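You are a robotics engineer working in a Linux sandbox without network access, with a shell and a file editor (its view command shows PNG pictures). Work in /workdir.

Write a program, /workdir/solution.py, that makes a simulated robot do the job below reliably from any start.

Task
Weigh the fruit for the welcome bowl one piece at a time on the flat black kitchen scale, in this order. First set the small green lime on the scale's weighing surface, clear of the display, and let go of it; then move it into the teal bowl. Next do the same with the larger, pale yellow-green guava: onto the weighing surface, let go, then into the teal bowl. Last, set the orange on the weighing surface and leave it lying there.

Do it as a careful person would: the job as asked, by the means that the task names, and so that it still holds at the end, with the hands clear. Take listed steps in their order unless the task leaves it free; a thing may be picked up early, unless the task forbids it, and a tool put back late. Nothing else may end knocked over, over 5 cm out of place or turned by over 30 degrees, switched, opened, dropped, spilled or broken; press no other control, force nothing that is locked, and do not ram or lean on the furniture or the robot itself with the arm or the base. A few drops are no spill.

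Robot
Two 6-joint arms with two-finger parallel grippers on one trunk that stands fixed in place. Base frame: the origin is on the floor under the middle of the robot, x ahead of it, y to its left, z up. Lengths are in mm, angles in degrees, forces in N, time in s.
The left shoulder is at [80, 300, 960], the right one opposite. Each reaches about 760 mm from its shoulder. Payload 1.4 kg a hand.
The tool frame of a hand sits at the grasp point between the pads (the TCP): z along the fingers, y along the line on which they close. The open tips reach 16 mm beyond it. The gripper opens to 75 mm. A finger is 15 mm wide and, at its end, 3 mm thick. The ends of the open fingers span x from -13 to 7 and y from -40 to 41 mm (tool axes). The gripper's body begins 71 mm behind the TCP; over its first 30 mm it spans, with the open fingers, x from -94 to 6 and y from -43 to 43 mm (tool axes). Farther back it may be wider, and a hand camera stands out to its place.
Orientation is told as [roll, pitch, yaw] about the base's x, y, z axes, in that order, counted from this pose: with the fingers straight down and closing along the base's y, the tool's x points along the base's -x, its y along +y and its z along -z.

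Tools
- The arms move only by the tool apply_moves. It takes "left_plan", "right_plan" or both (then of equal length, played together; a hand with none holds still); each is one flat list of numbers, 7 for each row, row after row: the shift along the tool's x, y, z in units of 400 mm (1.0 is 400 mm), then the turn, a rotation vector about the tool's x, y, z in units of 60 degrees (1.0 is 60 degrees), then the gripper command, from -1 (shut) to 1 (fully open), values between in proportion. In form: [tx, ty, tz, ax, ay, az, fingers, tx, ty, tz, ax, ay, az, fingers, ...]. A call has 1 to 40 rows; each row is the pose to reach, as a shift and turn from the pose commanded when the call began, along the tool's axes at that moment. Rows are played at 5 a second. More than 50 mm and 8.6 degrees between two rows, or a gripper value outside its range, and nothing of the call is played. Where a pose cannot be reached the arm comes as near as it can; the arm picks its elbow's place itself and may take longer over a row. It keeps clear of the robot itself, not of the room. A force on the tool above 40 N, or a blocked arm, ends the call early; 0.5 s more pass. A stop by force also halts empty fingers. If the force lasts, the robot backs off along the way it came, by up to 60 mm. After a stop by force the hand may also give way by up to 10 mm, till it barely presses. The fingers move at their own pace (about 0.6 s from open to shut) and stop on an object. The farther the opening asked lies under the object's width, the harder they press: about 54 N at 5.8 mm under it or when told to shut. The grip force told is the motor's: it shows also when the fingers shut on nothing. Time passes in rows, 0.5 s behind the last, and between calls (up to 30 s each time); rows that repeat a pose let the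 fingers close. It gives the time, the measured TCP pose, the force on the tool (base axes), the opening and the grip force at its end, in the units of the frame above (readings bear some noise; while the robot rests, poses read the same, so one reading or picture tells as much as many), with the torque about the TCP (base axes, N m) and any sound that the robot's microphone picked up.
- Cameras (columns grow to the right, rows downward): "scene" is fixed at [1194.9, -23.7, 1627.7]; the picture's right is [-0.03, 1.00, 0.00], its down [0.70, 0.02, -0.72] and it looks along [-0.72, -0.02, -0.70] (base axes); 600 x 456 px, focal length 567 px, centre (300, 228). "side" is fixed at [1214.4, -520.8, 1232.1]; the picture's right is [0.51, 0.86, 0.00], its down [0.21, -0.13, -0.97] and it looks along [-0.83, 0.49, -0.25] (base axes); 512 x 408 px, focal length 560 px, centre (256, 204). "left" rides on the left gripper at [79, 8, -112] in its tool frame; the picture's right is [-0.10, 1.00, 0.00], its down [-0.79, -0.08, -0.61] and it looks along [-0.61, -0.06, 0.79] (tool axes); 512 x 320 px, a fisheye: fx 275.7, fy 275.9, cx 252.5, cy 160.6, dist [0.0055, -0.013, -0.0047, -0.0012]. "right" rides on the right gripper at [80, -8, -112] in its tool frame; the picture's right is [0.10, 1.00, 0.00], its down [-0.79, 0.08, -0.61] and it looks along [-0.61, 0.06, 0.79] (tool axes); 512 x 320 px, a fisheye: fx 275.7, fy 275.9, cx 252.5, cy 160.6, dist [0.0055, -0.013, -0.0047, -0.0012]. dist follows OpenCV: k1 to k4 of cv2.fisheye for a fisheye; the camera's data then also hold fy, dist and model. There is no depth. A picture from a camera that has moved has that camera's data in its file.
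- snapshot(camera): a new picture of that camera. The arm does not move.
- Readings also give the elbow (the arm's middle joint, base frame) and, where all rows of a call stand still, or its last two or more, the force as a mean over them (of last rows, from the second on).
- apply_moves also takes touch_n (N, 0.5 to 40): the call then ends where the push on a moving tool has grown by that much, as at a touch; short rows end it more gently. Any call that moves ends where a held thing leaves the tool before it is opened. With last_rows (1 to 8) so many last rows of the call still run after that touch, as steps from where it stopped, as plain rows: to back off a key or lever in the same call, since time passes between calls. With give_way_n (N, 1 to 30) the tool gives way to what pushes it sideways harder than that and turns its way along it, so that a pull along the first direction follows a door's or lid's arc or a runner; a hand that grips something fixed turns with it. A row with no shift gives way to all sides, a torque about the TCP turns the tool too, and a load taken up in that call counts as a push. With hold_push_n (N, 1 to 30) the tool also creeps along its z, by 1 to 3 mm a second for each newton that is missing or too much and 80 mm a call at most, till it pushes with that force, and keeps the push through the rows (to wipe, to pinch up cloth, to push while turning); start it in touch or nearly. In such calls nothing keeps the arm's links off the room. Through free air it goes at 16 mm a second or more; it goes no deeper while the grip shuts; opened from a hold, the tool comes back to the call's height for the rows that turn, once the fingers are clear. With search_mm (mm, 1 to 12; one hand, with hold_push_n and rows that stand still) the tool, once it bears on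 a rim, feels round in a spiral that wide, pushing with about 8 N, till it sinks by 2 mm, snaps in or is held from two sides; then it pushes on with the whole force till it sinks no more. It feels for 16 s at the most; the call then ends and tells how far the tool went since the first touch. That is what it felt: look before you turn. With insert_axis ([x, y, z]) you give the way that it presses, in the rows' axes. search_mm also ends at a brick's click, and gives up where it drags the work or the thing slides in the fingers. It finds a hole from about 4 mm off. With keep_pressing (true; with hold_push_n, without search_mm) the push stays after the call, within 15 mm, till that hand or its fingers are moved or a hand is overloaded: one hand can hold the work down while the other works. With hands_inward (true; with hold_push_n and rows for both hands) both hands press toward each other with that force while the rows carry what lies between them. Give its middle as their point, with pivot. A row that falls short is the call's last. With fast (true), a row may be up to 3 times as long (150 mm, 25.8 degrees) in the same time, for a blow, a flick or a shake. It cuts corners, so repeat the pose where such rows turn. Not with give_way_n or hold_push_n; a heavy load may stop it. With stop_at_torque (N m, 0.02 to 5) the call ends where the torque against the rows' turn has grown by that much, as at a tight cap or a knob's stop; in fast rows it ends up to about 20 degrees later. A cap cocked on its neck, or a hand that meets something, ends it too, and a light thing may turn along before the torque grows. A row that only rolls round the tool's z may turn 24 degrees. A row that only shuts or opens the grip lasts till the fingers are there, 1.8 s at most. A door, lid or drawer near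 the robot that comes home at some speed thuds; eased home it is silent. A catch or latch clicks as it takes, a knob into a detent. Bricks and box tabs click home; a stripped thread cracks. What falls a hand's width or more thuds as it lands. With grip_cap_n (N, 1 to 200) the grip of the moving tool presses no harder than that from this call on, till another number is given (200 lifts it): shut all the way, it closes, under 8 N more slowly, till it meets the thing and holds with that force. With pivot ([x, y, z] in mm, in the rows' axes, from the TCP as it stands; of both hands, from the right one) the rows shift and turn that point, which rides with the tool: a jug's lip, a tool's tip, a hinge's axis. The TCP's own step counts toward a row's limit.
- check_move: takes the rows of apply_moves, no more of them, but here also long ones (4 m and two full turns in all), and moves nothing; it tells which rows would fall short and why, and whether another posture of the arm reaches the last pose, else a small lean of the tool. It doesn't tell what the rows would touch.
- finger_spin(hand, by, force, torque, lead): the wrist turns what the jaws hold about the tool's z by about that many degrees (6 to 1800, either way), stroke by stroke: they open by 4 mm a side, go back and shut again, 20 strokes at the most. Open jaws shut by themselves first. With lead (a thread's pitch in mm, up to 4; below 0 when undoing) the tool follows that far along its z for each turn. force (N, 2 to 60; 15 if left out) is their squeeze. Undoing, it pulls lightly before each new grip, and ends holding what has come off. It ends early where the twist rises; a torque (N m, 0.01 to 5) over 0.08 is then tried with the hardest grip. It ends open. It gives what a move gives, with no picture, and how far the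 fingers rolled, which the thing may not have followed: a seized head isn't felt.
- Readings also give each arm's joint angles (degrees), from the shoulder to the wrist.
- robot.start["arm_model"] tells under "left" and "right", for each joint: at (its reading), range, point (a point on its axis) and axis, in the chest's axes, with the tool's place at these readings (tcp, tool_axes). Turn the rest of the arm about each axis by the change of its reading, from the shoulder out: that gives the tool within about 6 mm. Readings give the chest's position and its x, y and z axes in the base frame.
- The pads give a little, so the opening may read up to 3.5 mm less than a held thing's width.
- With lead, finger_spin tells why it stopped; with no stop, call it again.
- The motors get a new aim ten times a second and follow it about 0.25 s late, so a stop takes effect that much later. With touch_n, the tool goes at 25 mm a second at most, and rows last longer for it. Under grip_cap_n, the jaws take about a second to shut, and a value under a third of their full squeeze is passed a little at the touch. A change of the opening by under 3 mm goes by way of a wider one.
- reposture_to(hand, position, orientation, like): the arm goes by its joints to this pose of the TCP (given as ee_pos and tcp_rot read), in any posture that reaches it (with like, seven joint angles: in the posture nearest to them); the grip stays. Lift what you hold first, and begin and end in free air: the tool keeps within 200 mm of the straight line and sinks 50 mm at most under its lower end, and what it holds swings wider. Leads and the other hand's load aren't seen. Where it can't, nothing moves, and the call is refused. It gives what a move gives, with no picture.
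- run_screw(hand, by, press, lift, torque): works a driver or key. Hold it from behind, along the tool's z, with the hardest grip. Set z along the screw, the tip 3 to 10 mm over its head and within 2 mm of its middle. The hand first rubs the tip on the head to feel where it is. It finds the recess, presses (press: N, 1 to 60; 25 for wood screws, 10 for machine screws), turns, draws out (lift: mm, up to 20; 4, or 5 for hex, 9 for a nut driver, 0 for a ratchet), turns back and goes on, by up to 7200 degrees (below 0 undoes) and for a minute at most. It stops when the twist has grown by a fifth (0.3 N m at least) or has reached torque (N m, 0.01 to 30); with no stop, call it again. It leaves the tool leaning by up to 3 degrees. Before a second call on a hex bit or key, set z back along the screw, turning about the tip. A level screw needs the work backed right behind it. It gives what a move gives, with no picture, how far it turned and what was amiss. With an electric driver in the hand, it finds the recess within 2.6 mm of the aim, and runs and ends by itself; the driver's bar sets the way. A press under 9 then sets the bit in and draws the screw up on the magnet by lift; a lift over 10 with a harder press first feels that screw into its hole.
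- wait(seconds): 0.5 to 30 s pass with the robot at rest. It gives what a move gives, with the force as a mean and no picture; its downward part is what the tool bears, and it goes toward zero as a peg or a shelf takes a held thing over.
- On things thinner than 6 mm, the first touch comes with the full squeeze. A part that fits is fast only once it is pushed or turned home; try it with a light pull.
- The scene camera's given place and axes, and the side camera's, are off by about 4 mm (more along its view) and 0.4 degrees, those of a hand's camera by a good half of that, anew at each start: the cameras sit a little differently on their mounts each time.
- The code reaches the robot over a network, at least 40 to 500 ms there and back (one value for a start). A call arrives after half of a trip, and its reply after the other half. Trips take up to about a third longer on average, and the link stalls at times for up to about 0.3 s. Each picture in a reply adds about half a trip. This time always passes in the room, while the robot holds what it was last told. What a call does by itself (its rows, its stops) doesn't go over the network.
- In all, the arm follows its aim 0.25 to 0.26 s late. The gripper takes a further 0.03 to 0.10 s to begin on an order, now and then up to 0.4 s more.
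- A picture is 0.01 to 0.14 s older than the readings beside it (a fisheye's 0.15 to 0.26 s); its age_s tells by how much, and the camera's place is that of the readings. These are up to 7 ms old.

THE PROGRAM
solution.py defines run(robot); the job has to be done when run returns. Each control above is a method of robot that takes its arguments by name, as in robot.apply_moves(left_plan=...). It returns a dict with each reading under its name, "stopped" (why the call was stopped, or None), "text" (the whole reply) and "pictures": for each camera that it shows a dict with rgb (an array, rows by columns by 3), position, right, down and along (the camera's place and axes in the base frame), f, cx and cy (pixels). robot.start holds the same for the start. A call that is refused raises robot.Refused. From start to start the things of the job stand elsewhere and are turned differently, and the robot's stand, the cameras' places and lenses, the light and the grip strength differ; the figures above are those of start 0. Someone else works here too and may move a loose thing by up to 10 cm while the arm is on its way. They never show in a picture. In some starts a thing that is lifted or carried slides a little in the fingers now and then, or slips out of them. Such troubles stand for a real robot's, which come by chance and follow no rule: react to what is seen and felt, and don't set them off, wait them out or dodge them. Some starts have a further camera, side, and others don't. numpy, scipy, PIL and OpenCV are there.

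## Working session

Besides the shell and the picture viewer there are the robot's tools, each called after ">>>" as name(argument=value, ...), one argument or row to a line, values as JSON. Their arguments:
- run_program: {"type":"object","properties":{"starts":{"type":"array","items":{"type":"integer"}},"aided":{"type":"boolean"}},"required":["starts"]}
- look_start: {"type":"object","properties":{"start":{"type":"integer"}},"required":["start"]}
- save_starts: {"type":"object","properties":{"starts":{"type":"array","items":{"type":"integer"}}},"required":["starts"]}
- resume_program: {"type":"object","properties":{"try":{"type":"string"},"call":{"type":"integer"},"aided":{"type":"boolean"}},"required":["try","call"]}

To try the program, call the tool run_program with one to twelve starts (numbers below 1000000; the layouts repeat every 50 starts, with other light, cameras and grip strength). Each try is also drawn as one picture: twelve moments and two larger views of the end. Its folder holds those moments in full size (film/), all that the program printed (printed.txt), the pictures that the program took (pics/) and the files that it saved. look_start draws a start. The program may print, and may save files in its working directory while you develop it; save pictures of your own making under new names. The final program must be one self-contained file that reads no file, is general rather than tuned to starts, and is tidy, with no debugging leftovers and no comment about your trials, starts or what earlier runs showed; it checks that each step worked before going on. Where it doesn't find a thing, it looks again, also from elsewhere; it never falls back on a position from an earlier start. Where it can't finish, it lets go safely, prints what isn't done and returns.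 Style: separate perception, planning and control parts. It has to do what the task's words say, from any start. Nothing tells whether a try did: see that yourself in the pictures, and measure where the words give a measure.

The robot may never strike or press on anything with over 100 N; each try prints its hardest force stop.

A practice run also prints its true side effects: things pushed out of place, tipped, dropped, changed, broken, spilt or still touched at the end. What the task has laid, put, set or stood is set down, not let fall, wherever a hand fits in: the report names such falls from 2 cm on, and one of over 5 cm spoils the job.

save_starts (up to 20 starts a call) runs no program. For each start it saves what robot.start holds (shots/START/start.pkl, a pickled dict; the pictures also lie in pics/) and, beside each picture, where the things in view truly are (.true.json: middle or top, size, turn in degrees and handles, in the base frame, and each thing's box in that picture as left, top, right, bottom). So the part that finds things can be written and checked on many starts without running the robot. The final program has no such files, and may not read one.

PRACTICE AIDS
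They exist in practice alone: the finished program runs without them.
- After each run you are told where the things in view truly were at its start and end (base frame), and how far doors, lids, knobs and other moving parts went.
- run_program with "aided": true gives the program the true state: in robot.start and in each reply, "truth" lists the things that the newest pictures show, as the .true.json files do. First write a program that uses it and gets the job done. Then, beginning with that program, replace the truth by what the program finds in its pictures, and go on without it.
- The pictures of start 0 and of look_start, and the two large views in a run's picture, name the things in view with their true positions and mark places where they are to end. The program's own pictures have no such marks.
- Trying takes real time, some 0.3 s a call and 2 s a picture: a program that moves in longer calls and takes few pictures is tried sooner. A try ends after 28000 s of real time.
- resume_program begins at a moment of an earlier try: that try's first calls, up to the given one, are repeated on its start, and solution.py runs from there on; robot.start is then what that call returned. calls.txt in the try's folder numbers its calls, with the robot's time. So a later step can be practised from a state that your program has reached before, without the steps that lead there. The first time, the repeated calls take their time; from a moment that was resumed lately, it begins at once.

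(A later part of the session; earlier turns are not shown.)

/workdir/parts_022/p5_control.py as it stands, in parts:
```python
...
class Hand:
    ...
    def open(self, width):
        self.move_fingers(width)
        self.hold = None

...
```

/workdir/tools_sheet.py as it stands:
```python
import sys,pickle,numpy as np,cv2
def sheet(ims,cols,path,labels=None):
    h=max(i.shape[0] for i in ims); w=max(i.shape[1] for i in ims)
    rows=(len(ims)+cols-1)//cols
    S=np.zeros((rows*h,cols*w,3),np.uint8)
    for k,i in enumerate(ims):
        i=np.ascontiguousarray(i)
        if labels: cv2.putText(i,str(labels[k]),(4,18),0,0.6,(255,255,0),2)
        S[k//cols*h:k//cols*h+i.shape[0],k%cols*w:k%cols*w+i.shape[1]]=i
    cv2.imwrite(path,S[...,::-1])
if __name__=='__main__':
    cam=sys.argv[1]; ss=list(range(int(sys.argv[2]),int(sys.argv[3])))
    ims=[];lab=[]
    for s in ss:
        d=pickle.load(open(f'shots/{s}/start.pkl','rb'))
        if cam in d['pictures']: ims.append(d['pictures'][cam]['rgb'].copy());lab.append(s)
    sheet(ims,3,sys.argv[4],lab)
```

>>> run_program(
  starts=[978728,892498,195124,656572,999900,417587,559379,240204,499142,910099],
)

```text
start 978728: the program ran to its end; ended at 233 s after 124 calls; force stops 0; side effects: none; picture: runs/044_start978728/film.png
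truly, at the start (base frame, mm): lime middle [525.0, 154.0, 893.0], turned -6.0 degrees; kitchen scale pan top [500.0, -35.0, 893.0], turned 180.0 degrees; welcome fruit bowl middle [747.0, -21.0, 906.0], turned -53.0 degrees; guava middle [687.0, -255.0, 904.0], turned -124.0 degrees; orange middle [482.0, -271.0, 909.0], turned 18.0 degrees; kitchen scale tare button middle [445.0, 69.0, 894.0], slid to -0.0 (shut 0.0, open 2.0); body lotion bottle middle [620.0, 230.0, 930.0], turned 75.0 degrees; kitchen scale middle [500.0, -17.0, 884.0], turned 180.0 degrees; rose wine bottle middle [648.0, -472.0, 1036.0], turned 122.0 degrees; gift basket middle [700.0, 403.0, 897.0], turned 94.0 degrees; coffee bag middle [620.0, 613.0, 937.0], turned 75.0 degrees
truly, at the end (base frame, mm): lime middle [776.0, -6.0, 900.0], turned -50.0 degrees; kitchen scale pan top [500.0, -35.0, 893.0], turned -180.0 degrees; welcome fruit bowl middle [747.0, -21.0, 906.0], turned -53.0 degrees; guava middle [727.0, -23.0, 910.0], turned -119.0 degrees; orange middle [502.0, -34.0, 927.0], turned 51.0 degrees; kitchen scale tare button middle [445.0, 69.0, 894.0], slid to -0.0 (shut 0.0, open 2.0); body lotion bottle middle [620.0, 230.0, 930.0], turned 75.0 degrees; kitchen scale middle [500.0, -17.0, 884.0], turned -180.0 degrees; rose wine bottle middle [648.0, -472.0, 1036.0], turned 122.0 degrees; gift basket middle [700.0, 403.0, 897.0], turned 94.0 degrees; coffee bag middle [620.0, 613.0, 937.0], turned 75.0 degrees
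truly, parts that move: kitchen scale tare button slides from 0 (shut) to 2 (open) mm: -0 at the start, -0 to -0 on the way, -0 at the end; gadget top drawer slides from 0 (shut) to 425 (open) mm: 0 at the start, 0 to 0 on the way, 0 at the end; bottle drawer slides from 0 (shut) to 425 (open) mm: 0 at the start, 0 to 0 on the way, 0 at the end
Done: the lime and the guava are weighed and in the bowl, and the orange lies on the scale.

start 892498: the program ran to its end; ended at 240 s after 127 calls; force stops 0; side effects: none; picture: runs/044_start892498/film.png
truly, at the start (base frame, mm): lime middle [556.0, 202.0, 893.0], turned 14.0 degrees; kitchen scale pan top [500.0, -63.0, 893.0], turned 180.0 degrees; welcome fruit bowl middle [745.0, -7.0, 906.0], turned -106.0 degrees; guava middle [673.0, -215.0, 904.0], turned -147.0 degrees; orange middle [523.0, -291.0, 909.0], turned 143.0 degrees; kitchen scale tare button middle [445.0, 41.0, 894.0], slid to -0.0 (shut 0.0, open 2.0); kitchen scale middle [500.0, -45.0, 884.0], turned 180.0 degrees; body lotion bottle middle [620.0, 180.0, 930.0], turned 75.0 degrees; gift basket middle [700.0, 375.0, 897.0], turned 94.0 degrees; rose wine bottle middle [648.0, -522.0, 1036.0], turned 122.0 degrees; coffee bag middle [620.0, 585.0, 937.0], turned 75.0 degrees
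truly, at the end (base frame, mm): lime middle [770.0, 14.0, 900.0], turned -151.0 degrees; kitchen scale pan top [500.0, -63.0, 893.0], turned -180.0 degrees; welcome fruit bowl middle [744.0, -7.0, 906.0], turned -106.0 degrees; guava middle [728.0, -19.0, 908.0], turned -87.0 degrees; orange middle [506.0, -60.0, 927.0], turned 165.0 degrees; kitchen scale tare button middle [445.0, 41.0, 894.0], slid to -0.0 (shut 0.0, open 2.0); kitchen scale middle [500.0, -45.0, 884.0], turned -180.0 degrees; body lotion bottle middle [620.0, 180.0, 930.0], turned 75.0 degrees; rose wine bottle middle [648.0, -522.0, 1036.0], turned 122.0 degrees; gift basket middle [700.0, 375.0, 897.0], turned 94.0 degrees; coffee bag middle [620.0, 585.0, 937.0], turned 75.0 degrees
truly, parts that move: kitchen scale tare button slides from 0 (shut) to 2 (open) mm: -0 at the start, -0 to -0 on the way, -0 at the end; bowl drawer slides from 0 (shut) to 425 (open) mm: 0 at the start, 0 to 0 on the way, 0 at the end; gadget top drawer slides from 0 (shut) to 425 (open) mm: 0 at the start, 0 to 0 on the way, 0 at the end; bottle drawer slides from 0 (shut) to 425 (open) mm: 0 at the start, 0 to 0 on the way, 0 at the end
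Done: the lime and the guava are weighed and in the bowl, and the orange lies on the scale.

start 195124: the program ran to its end; ended at 273 s after 153 calls; force stops 0; side effects: none; picture: runs/044_start195124/film.png
truly, at the start (base frame, mm): lime middle [415.0, 256.0, 893.0], turned -95.0 degrees; kitchen scale pan top [500.0, -27.0, 893.0], turned 180.0 degrees; welcome fruit bowl middle [711.0, -35.0, 906.0], turned -96.0 degrees; guava middle [789.0, -263.0, 904.0], turned 11.0 degrees; orange middle [590.0, -269.0, 909.0], turned -16.0 degrees; coffee bag middle [620.0, 621.0, 937.0], turned 75.0 degrees; kitchen scale middle [500.0, -9.0, 884.0], turned 180.0 degrees; gift basket middle [700.0, 411.0, 897.0], turned 94.0 degrees; body lotion bottle middle [620.0, 230.0, 930.0], turned 75.0 degrees; rose wine bottle middle [648.0, -472.0, 1036.0], turned 122.0 degrees; bowl drawer middle [665.0, 512.0, 640.0], slid to 0.0 (shut 0.0, open 425.0); kitchen scale tare button middle [445.0, 77.0, 894.0], slid to -0.0 (shut 0.0, open 2.0); wrapped papaya gift soap middle [790.0, 601.0, 885.0], turned -165.0 degrees
truly, at the end (base frame, mm): lime middle [739.0, -64.0, 900.0], turned -71.0 degrees; kitchen scale pan top [500.0, -27.0, 893.0], turned -180.0 degrees; welcome fruit bowl middle [711.0, -35.0, 906.0], turned -96.0 degrees; guava middle [727.0, 0.0, 908.0], turned 1.0 degrees; orange middle [501.0, -25.0, 927.0], turned 12.0 degrees; kitchen scale tare button middle [445.0, 77.0, 894.0], slid to -0.0 (shut 0.0, open 2.0); body lotion bottle middle [620.0, 230.0, 930.0], turned 75.0 degrees; kitchen scale middle [500.0, -9.0, 884.0], turned -180.0 degrees; rose wine bottle middle [648.0, -472.0, 1036.0], turned 122.0 degrees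; gift basket middle [700.0, 411.0, 897.0], turned 94.0 degrees
truly, parts that move: bowl drawer slides from 0 (shut) to 425 (open) mm: 0 at the start, 0 to 0 on the way, 0 at the end; kitchen scale tare button slides from 0 (shut) to 2 (open) mm: -0 at the start, -0 to -0 on the way, -0 at the end; gadget top drawer slides from 0 (shut) to 425 (open) mm: 0 at the start, 0 to 0 on the way, 0 at the end; bottle drawer slides from 0 (shut) to 425 (open) mm: 0 at the start, 0 to 0 on the way, 0 at the end
Done: the lime and the guava are weighed and in the bowl, and the orange lies on the scale.

start 656572: the program ran to its end; ended at 364 s after 168 calls; force stops 0; side effects: none; picture: runs/044_start656572/film.png
truly, at the start (base frame, mm): lime middle [451.0, 195.0, 893.0], turned -63.0 degrees; kitchen scale pan top [530.0, -88.0, 893.0], turned 180.0 degrees; welcome fruit bowl middle [732.0, -44.0, 906.0], turned 89.0 degrees; guava middle [814.0, -234.0, 904.0], turned 77.0 degrees; orange middle [592.0, -295.0, 909.0], turned -107.0 degrees; kitchen scale middle [530.0, -70.0, 884.0], turned 180.0 degrees; kitchen scale tare button middle [475.0, 16.0, 894.0], slid to -0.0 (shut 0.0, open 2.0); body lotion bottle middle [620.0, 130.0, 930.0], turned 75.0 degrees; gift basket middle [730.0, 350.0, 897.0], turned 94.0 degrees; coffee bag middle [650.0, 560.0, 937.0], turned 75.0 degrees; rose wine bottle middle [648.0, -572.0, 1036.0], turned 122.0 degrees; bowl drawer middle [665.0, 412.0, 640.0], slid to 0.0 (shut 0.0, open 425.0)
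truly, at the end (base frame, mm): lime middle [761.0, -14.0, 900.0], turned 19.0 degrees; kitchen scale pan top [530.0, -88.0, 893.0], turned -180.0 degrees; welcome fruit bowl middle [732.0, -44.0, 906.0], turned 89.0 degrees; guava middle [713.0, -23.0, 909.0], turned 22.0 degrees; orange middle [532.0, -85.0, 927.0], turned -89.0 degrees; kitchen scale middle [530.0, -70.0, 884.0], turned -180.0 degrees; kitchen scale tare button middle [475.0, 16.0, 894.0], slid to -0.0 (shut 0.0, open 2.0); body lotion bottle middle [620.0, 130.0, 930.0], turned 75.0 degrees; rose wine bottle middle [648.0, -572.0, 1036.0], turned 122.0 degrees; coffee bag middle [650.0, 560.0, 937.0], turned 75.0 degrees; gift basket middle [730.0, 350.0, 897.0], turned 94.0 degrees
truly, parts that move: kitchen scale tare button slides from 0 (shut) to 2 (open) mm: -0 at the start, -0 to -0 on the way, -0 at the end; bowl drawer slides from 0 (shut) to 425 (open) mm: 0 at the start, 0 to 0 on the way, 0 at the end; gadget top drawer slides from 0 (shut) to 425 (open) mm: 0 at the start, 0 to 0 on the way, 0 at the end; bottle drawer slides from 0 (shut) to 425 (open) mm: 0 at the start, 0 to 0 on the way, 0 at the end
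Done: the lime and the guava are weighed and in the bowl, and the orange lies on the scale.

start 999900: the program ran to its end; ended at 228 s after 124 calls; force stops 0; side effects: lime was let fall 3 cm into its place; picture: runs/044_start999900/film.png
truly, at the start (base frame, mm): lime middle [522.0, 175.0, 893.0], turned 92.0 degrees; kitchen scale pan top [500.0, -9.0, 893.0], turned 180.0 degrees; welcome fruit bowl middle [716.0, 14.0, 906.0], turned 173.0 degrees; guava middle [596.0, -195.0, 904.0], turned -155.0 degrees; orange middle [484.0, -252.0, 909.0], turned -139.0 degrees; kitchen scale tare button middle [445.0, 95.0, 894.0], slid to -0.0 (shut 0.0, open 2.0); body lotion bottle middle [620.0, 180.0, 930.0], turned 75.0 degrees; kitchen scale middle [500.0, 9.0, 884.0], turned 180.0 degrees; gift basket middle [700.0, 429.0, 897.0], turned 94.0 degrees; rose wine bottle middle [648.0, -522.0, 1036.0], turned 122.0 degrees
truly, at the end (base frame, mm): lime middle [754.0, 34.0, 902.0], turned 96.0 degrees; kitchen scale pan top [500.0, -9.0, 893.0], turned -180.0 degrees; welcome fruit bowl middle [716.0, 14.0, 906.0], turned 173.0 degrees; guava middle [695.0, -19.0, 908.0], turned -48.0 degrees; orange middle [503.0, -8.0, 927.0], turned -111.0 degrees; kitchen scale tare button middle [445.0, 95.0, 894.0], slid to -0.0 (shut 0.0, open 2.0); body lotion bottle middle [620.0, 180.0, 930.0], turned 75.0 degrees; kitchen scale middle [500.0, 9.0, 884.0], turned -180.0 degrees; rose wine bottle middle [648.0, -522.0, 1036.0], turned 122.0 degrees; gift basket middle [700.0, 429.0, 897.0], turned 94.0 degrees
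truly, parts that move: kitchen scale tare button slides from 0 (shut) to 2 (open) mm: -0 at the start, -0 to -0 on the way, -0 at the end; bowl drawer slides from 0 (shut) to 425 (open) mm: 0 at the start, 0 to 0 on the way, 0 at the end; gadget top drawer slides from 0 (shut) to 425 (open) mm: 0 at the start, 0 to 0 on the way, 0 at the end
Done: the lime and the guava are weighed and in the bowl, and the orange lies on the scale.

start 417587: the program ran to its end; ended at 222 s after 128 calls; force stops 0; side effects: none; picture: runs/044_start417587/film.png
truly, at the start (base frame, mm): lime middle [521.0, 183.0, 893.0], turned 136.0 degrees; kitchen scale pan top [500.0, -11.0, 893.0], turned 180.0 degrees; welcome fruit bowl middle [720.0, 38.0, 906.0], turned 97.0 degrees; guava middle [613.0, -257.0, 904.0], turned -39.0 degrees; orange middle [484.0, -177.0, 909.0], turned -40.0 degrees; kitchen scale tare button middle [445.0, 93.0, 894.0], slid to -0.0 (shut 0.0, open 2.0); body lotion bottle middle [620.0, 230.0, 930.0], turned 75.0 degrees; kitchen scale middle [500.0, 7.0, 884.0], turned 180.0 degrees; rose wine bottle middle [648.0, -472.0, 1036.0], turned 122.0 degrees; gift basket middle [700.0, 427.0, 897.0], turned 94.0 degrees
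truly, at the end (base frame, mm): lime middle [762.0, 29.0, 902.0], turned 85.0 degrees; kitchen scale pan top [500.0, -11.0, 893.0], turned -180.0 degrees; welcome fruit bowl middle [720.0, 38.0, 906.0], turned 97.0 degrees; guava middle [694.0, 21.0, 908.0], turned 47.0 degrees; orange middle [505.0, -7.0, 927.0], turned -28.0 degrees; kitchen scale tare button middle [445.0, 93.0, 894.0], slid to -0.0 (shut 0.0, open 2.0); body lotion bottle middle [620.0, 230.0, 930.0], turned 75.0 degrees; kitchen scale middle [500.0, 7.0, 884.0], turned -180.0 degrees; rose wine bottle middle [648.0, -472.0, 1036.0], turned 122.0 degrees; gift basket middle [700.0, 427.0, 897.0], turned 94.0 degrees
truly, parts that move: kitchen scale tare button slides from 0 (shut) to 2 (open) mm: -0 at the start, -0 to -0 on the way, -0 at the end; gadget top drawer slides from 0 (shut) to 425 (open) mm: 0 at the start, 0 to 0 on the way, 0 at the end; bowl drawer slides from 0 (shut) to 425 (open) mm: 0 at the start, 0 to 0 on the way, 0 at the end; bottle drawer slides from 0 (shut) to 425 (open) mm: 0 at the start, 0 to 0 on the way, 0 at the end
Done: the lime and the guava are weighed and in the bowl, and the orange lies on the scale.

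start 559379: the program ran to its end; ended at 226 s after 123 calls; force stops 0; side effects: none; picture: runs/044_start559379/film.png
truly, at the start (base frame, mm): lime middle [488.0, 257.0, 893.0], turned -100.0 degrees; kitchen scale pan top [500.0, 3.0, 893.0], turned 180.0 degrees; welcome fruit bowl middle [700.0, 21.0, 906.0], turned -10.0 degrees; guava middle [681.0, -224.0, 904.0], turned -145.0 degrees; orange middle [474.0, -275.0, 909.0], turned -132.0 degrees; kitchen scale tare button middle [445.0, 107.0, 894.0], slid to -0.0 (shut 0.0, open 2.0); body lotion bottle middle [620.0, 180.0, 930.0], turned 75.0 degrees; kitchen scale middle [500.0, 21.0, 884.0], turned 180.0 degrees; gift basket middle [700.0, 441.0, 897.0], turned 94.0 degrees; rose wine bottle middle [648.0, -522.0, 1036.0], turned 122.0 degrees
truly, at the end (base frame, mm): lime middle [695.0, 7.0, 902.0], turned -175.0 degrees; kitchen scale pan top [500.0, 3.0, 893.0], turned -180.0 degrees; welcome fruit bowl middle [700.0, 21.0, 906.0], turned -10.0 degrees; guava middle [693.0, 56.0, 908.0], turned -70.0 degrees; orange middle [503.0, 5.0, 927.0], turned -100.0 degrees; kitchen scale tare button middle [445.0, 107.0, 894.0], slid to -0.0 (shut 0.0, open 2.0); body lotion bottle middle [620.0, 180.0, 930.0], turned 75.0 degrees; kitchen scale middle [500.0, 21.0, 884.0], turned -180.0 degrees; rose wine bottle middle [648.0, -522.0, 1036.0], turned 122.0 degrees; gift basket middle [700.0, 441.0, 897.0], turned 94.0 degrees
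truly, parts that move: kitchen scale tare button slides from 0 (shut) to 2 (open) mm: -0 at the start, -0 to -0 on the way, -0 at the end; bowl drawer slides from 0 (shut) to 425 (open) mm: 0 at the start, 0 to 0 on the way, 0 at the end; gadget top drawer slides from 0 (shut) to 425 (open) mm: 0 at the start, 0 to 0 on the way, 0 at the end; bottle drawer slides from 0 (shut) to 425 (open) mm: 0 at the start, 0 to 0 on the way, 0 at the end
Done: the lime and the guava are weighed and in the bowl, and the orange lies on the scale.

start 240204: the program ran to its end; ended at 245 s after 136 calls; force stops 0; side effects: none; picture: runs/044_start240204/film.png
truly, at the start (base frame, mm): lime middle [514.0, 265.0, 893.0], turned -146.0 degrees; kitchen scale pan top [520.0, 12.0, 893.0], turned 180.0 degrees; welcome fruit bowl middle [742.0, 52.0, 906.0], turned 88.0 degrees; guava middle [767.0, -204.0, 904.0], turned 41.0 degrees; orange middle [449.0, -187.0, 909.0], turned -7.0 degrees; kitchen scale tare button middle [465.0, 116.0, 894.0], slid to -0.0 (shut 0.0, open 2.0); body lotion bottle middle [620.0, 230.0, 930.0], turned 75.0 degrees; kitchen scale middle [520.0, 30.0, 884.0], turned 180.0 degrees; rose wine bottle middle [648.0, -472.0, 1036.0], turned 122.0 degrees; gift basket middle [720.0, 450.0, 897.0], turned 94.0 degrees
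truly, at the end (base frame, mm): lime middle [761.0, 19.0, 900.0], turned -85.0 degrees; kitchen scale pan top [520.0, 12.0, 893.0], turned -180.0 degrees; welcome fruit bowl middle [742.0, 52.0, 906.0], turned 88.0 degrees; guava middle [730.0, 59.0, 908.0], turned -6.0 degrees; orange middle [524.0, 16.0, 927.0], turned 14.0 degrees; kitchen scale tare button middle [465.0, 116.0, 894.0], slid to -0.0 (shut 0.0, open 2.0); body lotion bottle middle [620.0, 230.0, 930.0], turned 75.0 degrees; kitchen scale middle [520.0, 30.0, 884.0], turned -180.0 degrees; rose wine bottle middle [648.0, -472.0, 1036.0], turned 122.0 degrees
truly, parts that move: kitchen scale tare button slides from 0 (shut) to 2 (open) mm: -0 at the start, -0 to -0 on the way, -0 at the end; bowl drawer slides from 0 (shut) to 425 (open) mm: 0 at the start, 0 to 0 on the way, 0 at the end; gadget top drawer slides from 0 (shut) to 425 (open) mm: 0 at the start, 0 to 0 on the way, 0 at the end
Done: the lime and the guava are weighed and in the bowl, and the orange lies on the scale.

start 499142: the program ran to its end; ended at 211 s after 120 calls; force stops 0; side effects: none; picture: runs/044_start499142/film.png
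truly, at the start (base frame, mm): lime middle [442.0, 231.0, 893.0], turned 15.0 degrees; kitchen scale pan top [472.0, -38.0, 893.0], turned 180.0 degrees; welcome fruit bowl middle [715.0, -20.0, 906.0], turned 31.0 degrees; guava middle [557.0, -211.0, 904.0], turned -90.0 degrees; orange middle [572.0, -316.0, 909.0], turned -103.0 degrees; kitchen scale tare button middle [417.0, 66.0, 894.0], slid to -0.0 (shut 0.0, open 2.0); kitchen scale middle [472.0, -20.0, 884.0], turned 180.0 degrees; body lotion bottle middle [620.0, 180.0, 930.0], turned 75.0 degrees; gift basket middle [672.0, 400.0, 897.0], turned 94.0 degrees; rose wine bottle middle [648.0, -522.0, 1036.0], turned 122.0 degrees; coffee bag middle [592.0, 610.0, 937.0], turned 75.0 degrees
truly, at the end (base frame, mm): lime middle [749.0, -18.0, 902.0], turned -106.0 degrees; kitchen scale pan top [472.0, -38.0, 893.0], turned -180.0 degrees; welcome fruit bowl middle [715.0, -20.0, 906.0], turned 31.0 degrees; guava middle [709.0, -59.0, 908.0], turned -76.0 degrees; orange middle [474.0, -34.0, 927.0], turned -77.0 degrees; kitchen scale tare button middle [417.0, 66.0, 894.0], slid to -0.0 (shut 0.0, open 2.0); kitchen scale middle [472.0, -20.0, 884.0], turned -180.0 degrees; body lotion bottle middle [620.0, 180.0, 930.0], turned 75.0 degrees; gift basket middle [672.0, 400.0, 897.0], turned 94.0 degrees; rose wine bottle middle [648.0, -522.0, 1036.0], turned 122.0 degrees; coffee bag middle [592.0, 610.0, 937.0], turned 75.0 degrees
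truly, parts that move: kitchen scale tare button slides from 0 (shut) to 2 (open) mm: -0 at the start, -0 to -0 on the way, -0 at the end; bowl drawer slides from 0 (shut) to 425 (open) mm: 0 at the start, 0 to 0 on the way, 0 at the end; gadget top drawer slides from 0 (shut) to 425 (open) mm: 0 at the start, 0 to 0 on the way, 0 at the end; bottle drawer slides from 0 (shut) to 425 (open) mm: 0 at the start, 0 to 0 on the way, 0 at the end
Done: the lime and the guava are weighed and in the bowl, and the orange lies on the scale.

start 910099: the program ran to its end; ended at 260 s after 120 calls; force stops 0; side effects: none; picture: runs/044_start910099/film.png
truly, at the start (base frame, mm): lime middle [424.0, 294.0, 893.0], turned -158.0 degrees; kitchen scale pan top [500.0, -4.0, 893.0], turned 180.0 degrees; welcome fruit bowl middle [730.0, -32.0, 906.0], turned 173.0 degrees; guava middle [554.0, -257.0, 904.0], turned -87.0 degrees; orange middle [517.0, -151.0, 909.0], turned -170.0 degrees; coffee bag middle [620.0, 644.0, 937.0], turned 75.0 degrees; gift basket middle [700.0, 434.0, 897.0], turned 94.0 degrees; kitchen scale middle [500.0, 14.0, 884.0], turned 180.0 degrees; bowl drawer middle [665.0, 462.0, 640.0], slid to 0.0 (shut 0.0, open 425.0); rose wine bottle middle [648.0, -522.0, 1036.0], turned 122.0 degrees; kitchen scale tare button middle [445.0, 100.0, 894.0], slid to -0.0 (shut 0.0, open 2.0); body lotion bottle middle [620.0, 180.0, 930.0], turned 75.0 degrees
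truly, at the end (base frame, mm): lime middle [754.0, -1.0, 900.0], turned 148.0 degrees; kitchen scale pan top [500.0, -4.0, 893.0], turned -180.0 degrees; welcome fruit bowl middle [730.0, -32.0, 906.0], turned 173.0 degrees; guava middle [747.0, -70.0, 909.0], turned -166.0 degrees; orange middle [503.0, -3.0, 927.0], turned -160.0 degrees; kitchen scale tare button middle [445.0, 100.0, 894.0], slid to -0.0 (shut 0.0, open 2.0); body lotion bottle middle [620.0, 180.0, 930.0], turned 75.0 degrees; kitchen scale middle [500.0, 14.0, 884.0], turned -180.0 degrees; rose wine bottle middle [648.0, -522.0, 1036.0], turned 122.0 degrees; gift basket middle [700.0, 434.0, 897.0], turned 94.0 degrees
truly, parts that move: bowl drawer slides from 0 (shut) to 425 (open) mm: 0 at the start, 0 to 0 on the way, 0 at the end; kitchen scale tare button slides from 0 (shut) to 2 (open) mm: -0 at the start, -0 to -0 on the way, -0 at the end; gadget top drawer slides from 0 (shut) to 425 (open) mm: 0 at the start, 0 to 0 on the way, 0 at the end; bottle drawer slides from 0 (shut) to 425 (open) mm: 0 at the start, 0 to 0 on the way, 0 at the end
Done: the lime and the guava are weighed and in the bowl, and the orange lies on the scale.
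```

```bash
cd /workdir; cmp solution.py keep_final2.py && echo same; cmp solution.py runs/044_start978728/solution.py && echo same_as_run; cat verify.py; OMP_NUM_THREADS=1 timeout 560 python3 verify.py 044
```

```text
same
same_as_run
import sys,glob,json,numpy as np,cv2
from tools_sheet import sheet
ims=[]
for d in [d for p in sys.argv[1:] for d in sorted(glob.glob('runs/'+p+'*'))]:
    calls=[l.split() for l in open(d+'/calls.txt')]
    pics=[f for f in sorted(glob.glob(d+'/pics/*.png')) if '/000_' not in f]
    snaps=[i for i,c in enumerate(calls) if c[3]=='snapshot'];assert len(snaps)==len(pics),(d,len(snaps),len(pics))
    P=dict(zip(snaps,pics));groups=[];cur=None
    for i,c in enumerate(calls):
        if c[3]=='wait' and cur is None: cur=[];groups.append(cur)
        elif c[3]=='snapshot' and cur is not None: cur.append((P[i],c[1]))
        elif c[3] not in('wait','snapshot'): cur=None
    sel=[]
    for g in groups:
        sc=[x for x in g if 'scene' in x[0]]
        if sc: sel.append(sc[-1])
    print(d,len(groups),[t for _,t in sel])
    row=[]
    for f,t in sel[:7]:
        im=cv2.imread(f)[...,::-1];j=json.load(open(f[:-3]+'json'))
        A=np.array([j[k] for k in('right','down','along')]);l=A@(np.array([590,-40,900.])-j['position']);u=(l[:2]/l[2]*j['f']+[j['cx'],j['cy']]).astype(int)
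        c=cv2.resize(im[max(u[1]-110,0):u[1]+90,max(u[0]-110,0):u[0]+110].copy(),(220,200));cv2.putText(c,d.split('start')[1]+' '+t,(3,14),0,.5,(255,255,0),1);row.append(c)
    ims+=row+[np.zeros((200,220,3),np.uint8)]*(7-len(row))
for k in range(0,len(ims),35): sheet(ims[k:k+35],7,'view/ver%d.png'%(k//35))
runs/044_start195124 8 ['64.3', '105.5', '190.1', '225.7', '271.6']
runs/044_start240204 7 ['62.7', '97.5', '162.4', '200.4', '244.3']
runs/044_start417587 6 ['63.3', '96.3', '131.8', '171.2', '221.5']
runs/044_start499142 6 ['61.9', '102.3', '134.5', '168.1', '209.7']
runs/044_start559379 6 ['62.6', '96.8', '135.8', '173.9', '225.1']
runs/044_start656572 9 ['76.7', '126.9', '267.6', '309.9', '362.0']
runs/044_start892498 6 ['68.9', '116.7', '153.2', '192.3', '239.0']
runs/044_start910099 6 ['77.8', '129.4', '170.1', '212.8', '258.7']
runs/044_start978728 6 ['67.3', '107.5', '147.9', '184.4', '232.1']
runs/044_start999900 6 ['63.3', '100.1', '139.7', '181.3', '226.8']
```

View /workdir/view/ver0.png

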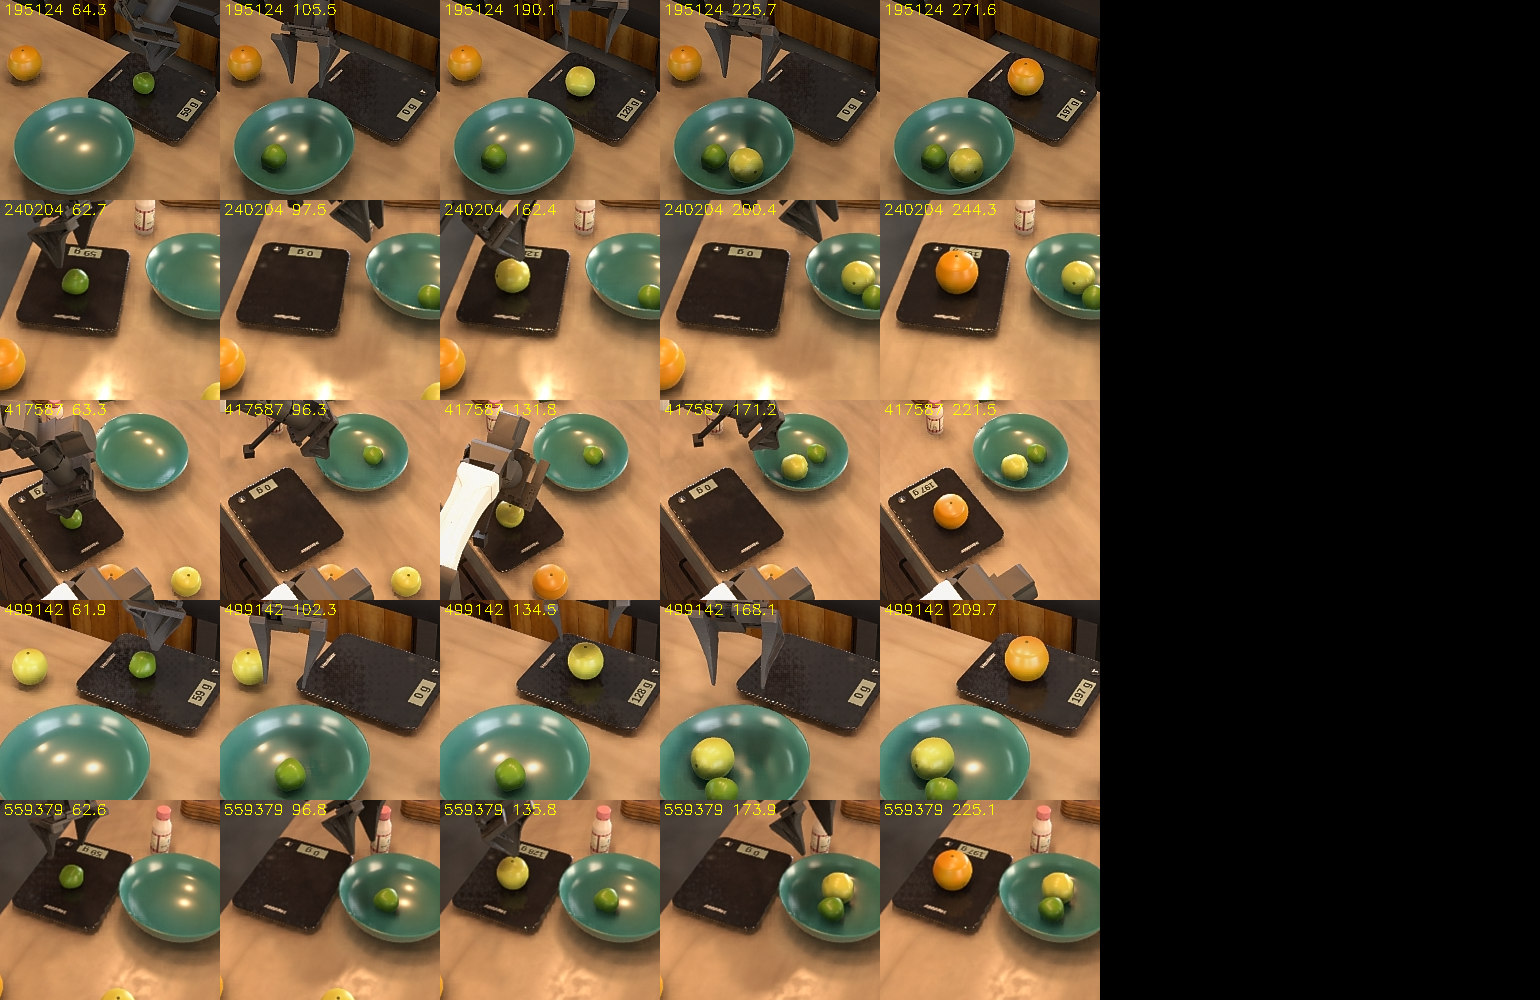

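View /workdir/view/ver1.png

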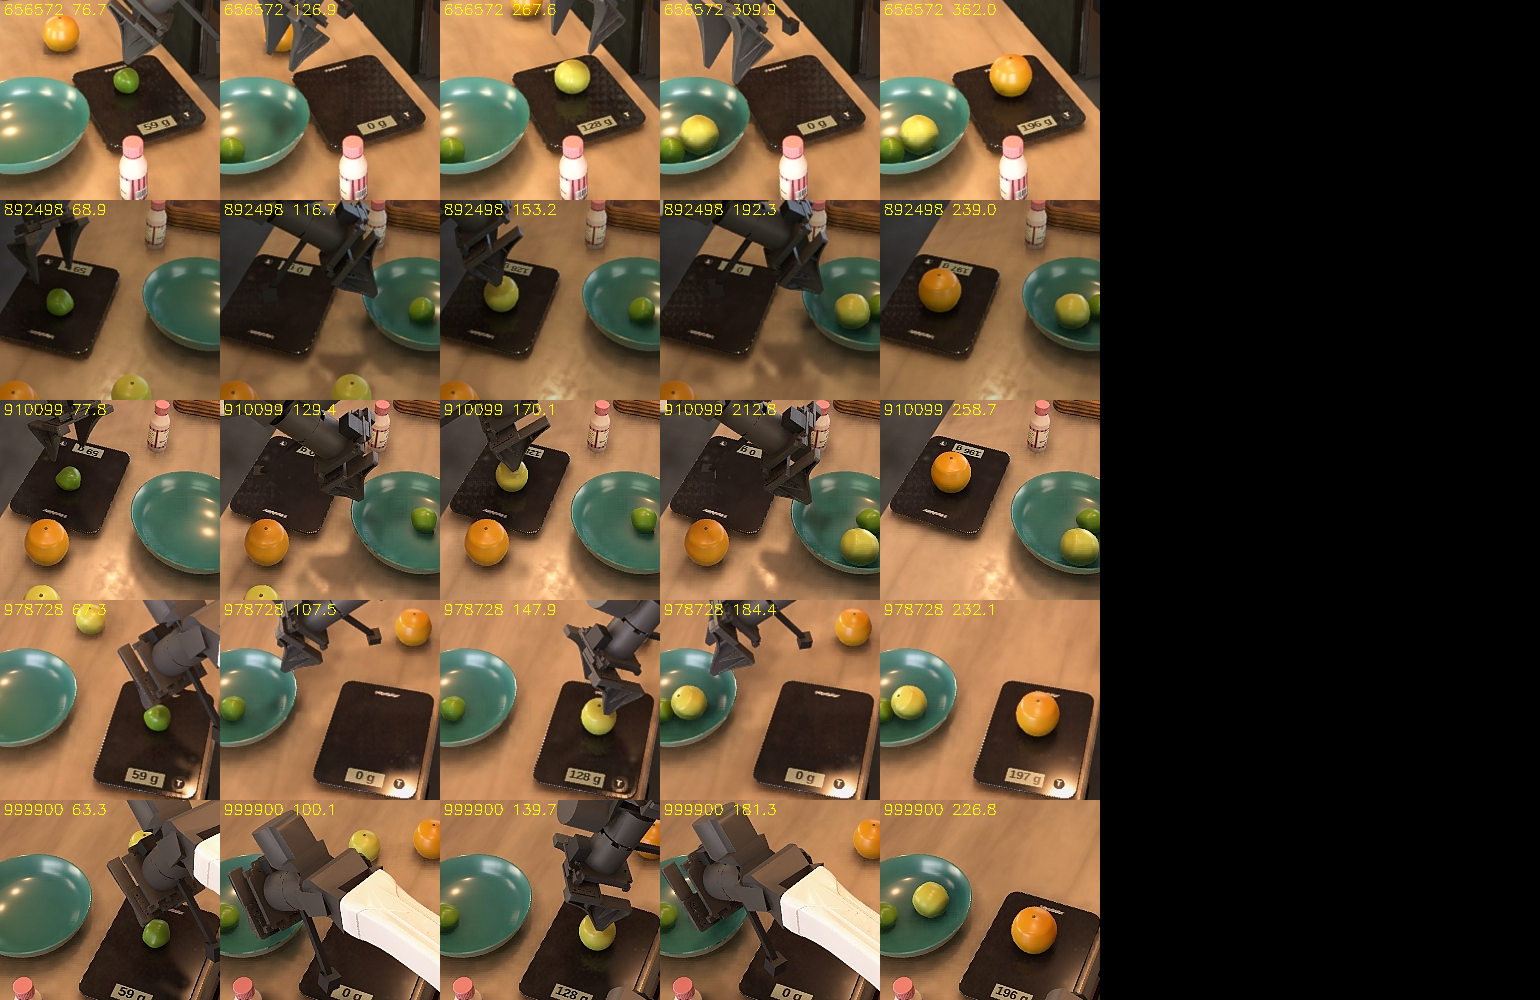

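```bash
cd /workdir; for d in runs/044*; do echo "$d calls $(wc -l < $d/calls.txt) reposture at: $(grep reposture $d/calls.txt | awk '{printf "%s ",$2}')"; done; python3 - <<'E'
import glob,cv2,numpy as np
from tools_sheet import sheet
ims=[]
for r,(t0,t1) in {'195124':(106,190),'240204':(98,162),'656572':(127,267)}.items():
    d='runs/044_start'+r
    calls=[l.split() for l in open(d+'/calls.txt')]
    pics=[f for f in sorted(glob.glob(d+'/pics/*.png')) if '/000_' not in f]
    snaps=[c for c in calls if c[3]=='snapshot']
    sel=[(f,c[1]) for f,c in zip(pics,snaps) if t0<float(c[1])<t1 and 'scene' not in f and 'side' not in f]
    print(r,len(sel),[c[1] for c in calls if c[3]=='wait' and t0<float(c[1])<t1])
    for k in np.linspace(0,len(sel)-1,12).round().astype(int):
        f,t=sel[k];im=cv2.resize(cv2.imread(f)[::-1,::-1,::-1].copy(),(300,188));cv2.putText(im,r+' '+t+' '+f.split('_')[-1][0],(3,14),0,.5,(255,255,0),1);ims.append(im)
sheet(ims,6,'view/a.png')
E
```

```text
runs/044_start195124 calls 153 reposture at: 2.8 6.6 
runs/044_start240204 calls 136 reposture at: 2.5 5.2 
runs/044_start417587 calls 128 reposture at: 3.1 6.0 
runs/044_start499142 calls 120 reposture at: 3.3 6.1 
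runs/044_start559379 calls 123 reposture at: 2.4 5.2 
runs/044_start656572 calls 168 reposture at: 2.5 6.0 
runs/044_start892498 calls 127 reposture at: 2.5 5.5 75.2 
runs/044_start910099 calls 120 reposture at: 2.5 7.0 
runs/044_start978728 calls 124 reposture at: 2.5 5.5 
runs/044_start999900 calls 124 reposture at: 2.5 5.3 
195124 13 ['128.3', '130.5', '147.2', '149.4', '186.6', '189.1']
240204 9 ['123.7', '125.7', '159.6', '161.8']
656572 18 ['164.2', '167.3', '195.7', '198.7', '220.6', '223.5', '262.5', '265.8']
```

View /workdir/view/a.png

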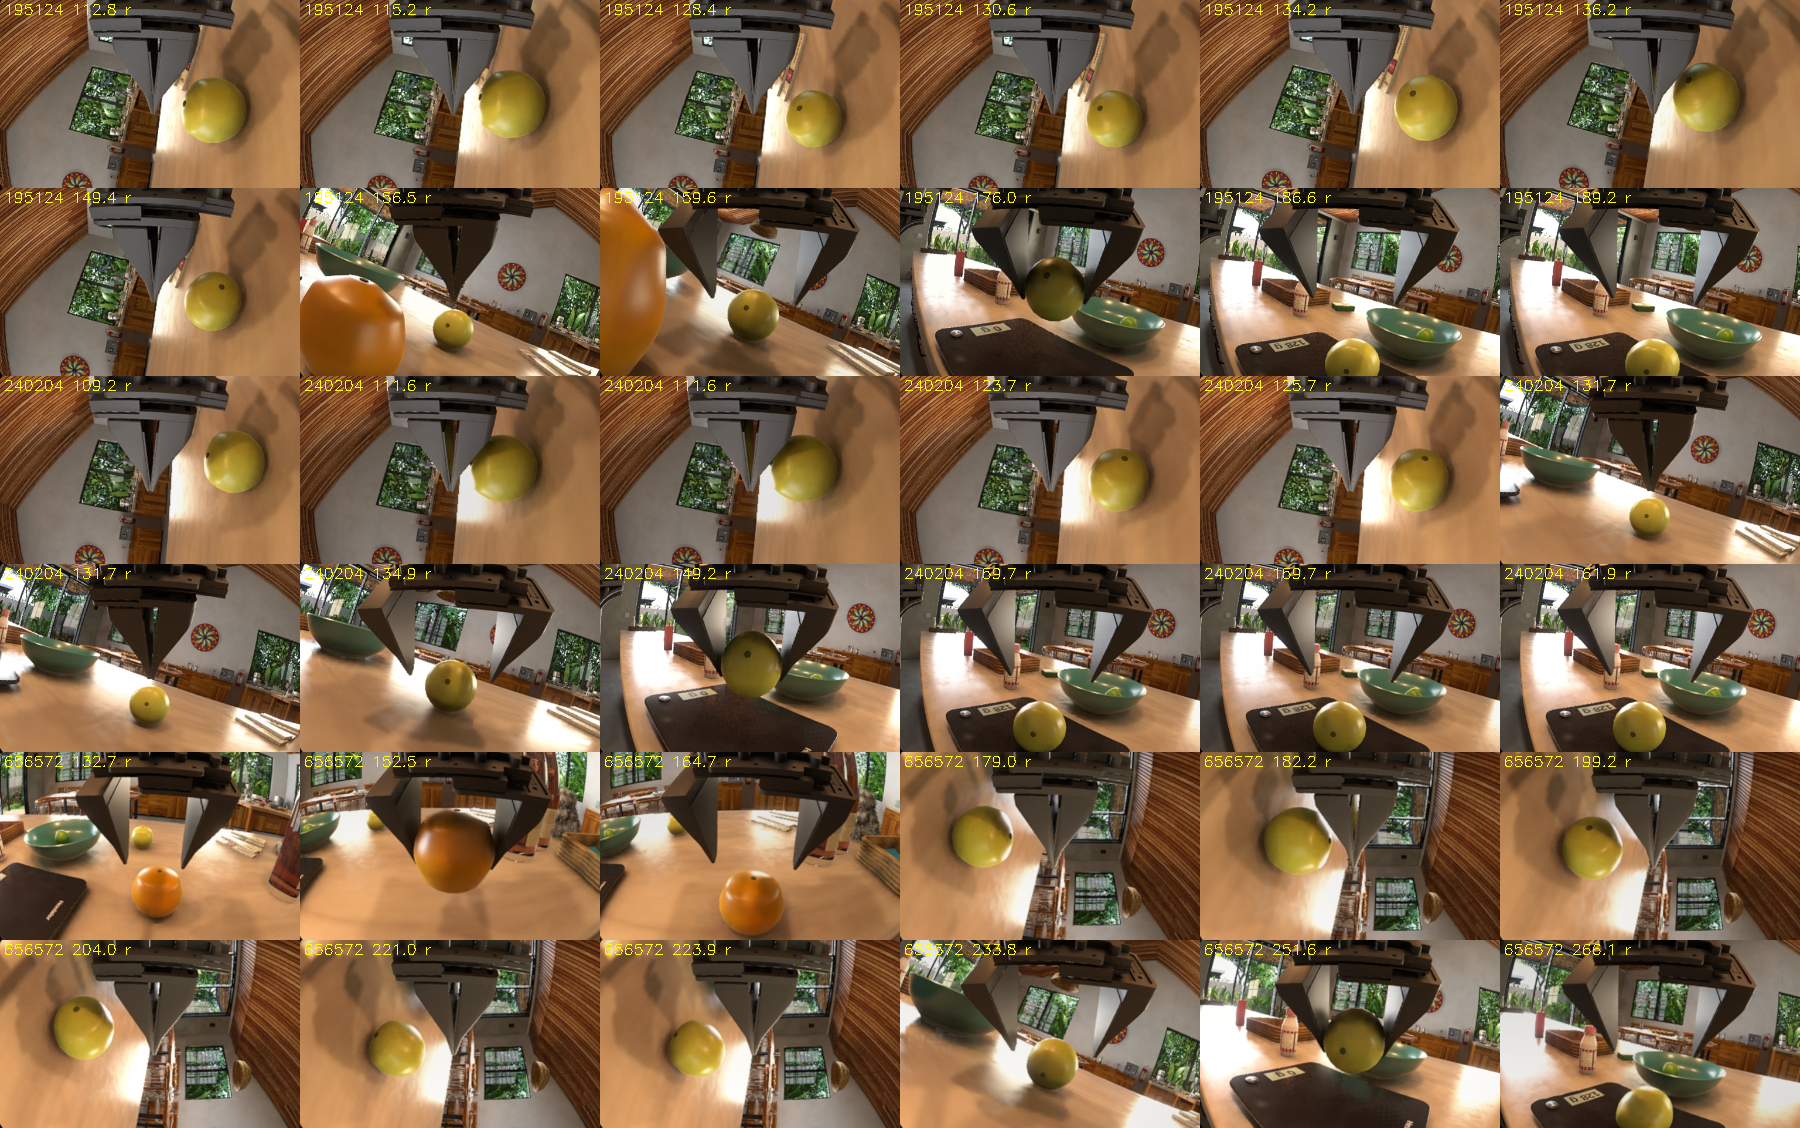

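```bash
cd /workdir; awk '$2>66 && $2<118' runs/044_start892498/calls.txt | awk '{printf "%s:%s ",$2,$4}'; python3 - <<'E'
import glob,cv2,numpy as np
from tools_sheet import sheet
d='runs/044_start892498';ims=[]
calls=[l.split() for l in open(d+'/calls.txt')]
pics=[f for f in sorted(glob.glob(d+'/pics/*.png')) if '/000_' not in f]
for f,c in zip(pics,[c for c in calls if c[3]=='snapshot']):
    if 66<float(c[1])<118:
        im=cv2.imread(f)[...,::-1]
        if 'left' in f or 'right' in f: im=im[::-1,::-1]
        im=cv2.resize(im.copy(),(400,270));cv2.putText(im,c[1]+' '+f.split('_')[-1][:-4],(3,14),0,.5,(255,255,0),1);ims.append(im)
sheet(ims,4,'view/a.png')
E
cmp solution.py runs/044_start892498/solution.py && echo; echo final file unchanged
```

```text
67.6:wait 67.8:snapshot 68.9:snapshot 75.2:reposture_to 79.7:apply_moves 83.0:apply_moves 83.2:snapshot 86.2:apply_moves 86.4:snapshot 89.1:apply_moves 91.8:apply_moves 93.6:apply_moves 95.5:apply_moves 100.8:apply_moves 101.0:snapshot 102.0:snapshot 105.7:apply_moves 107.0:apply_moves 108.7:apply_moves 110.1:apply_moves 111.8:apply_moves 114.1:apply_moves 115.7:wait 115.9:snapshot 116.7:snapshot 
final file unchanged
```

View /workdir/view/a.png

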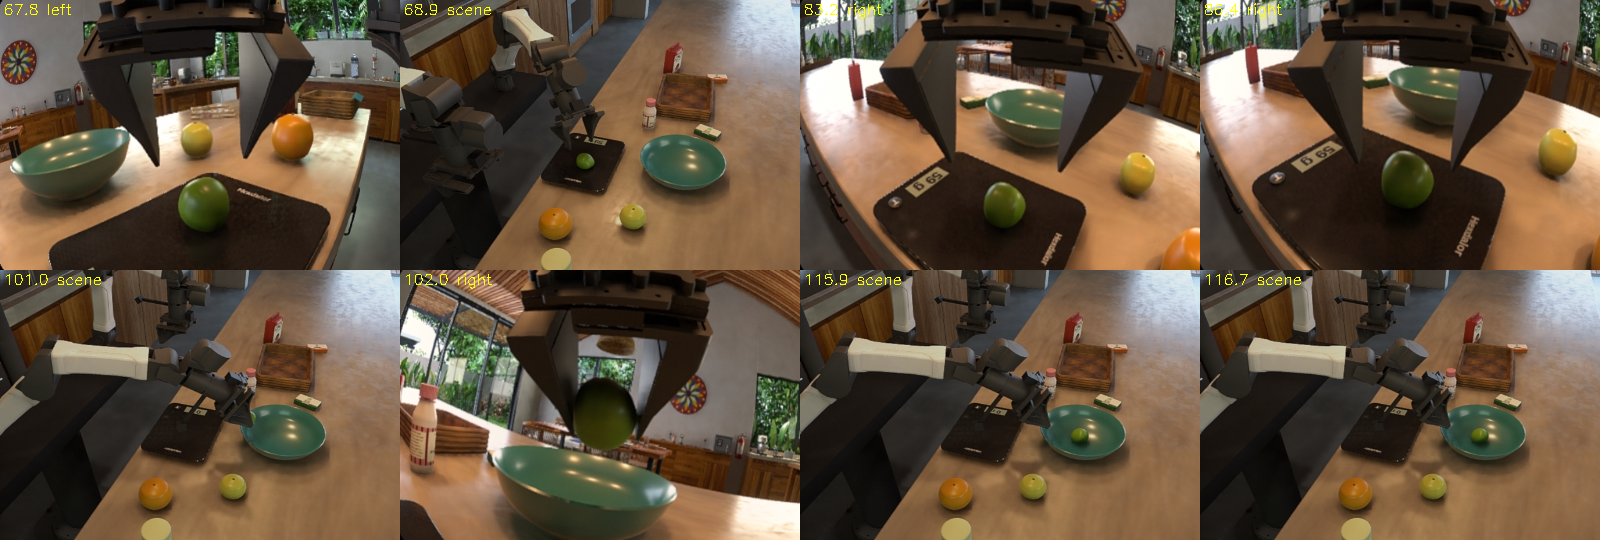

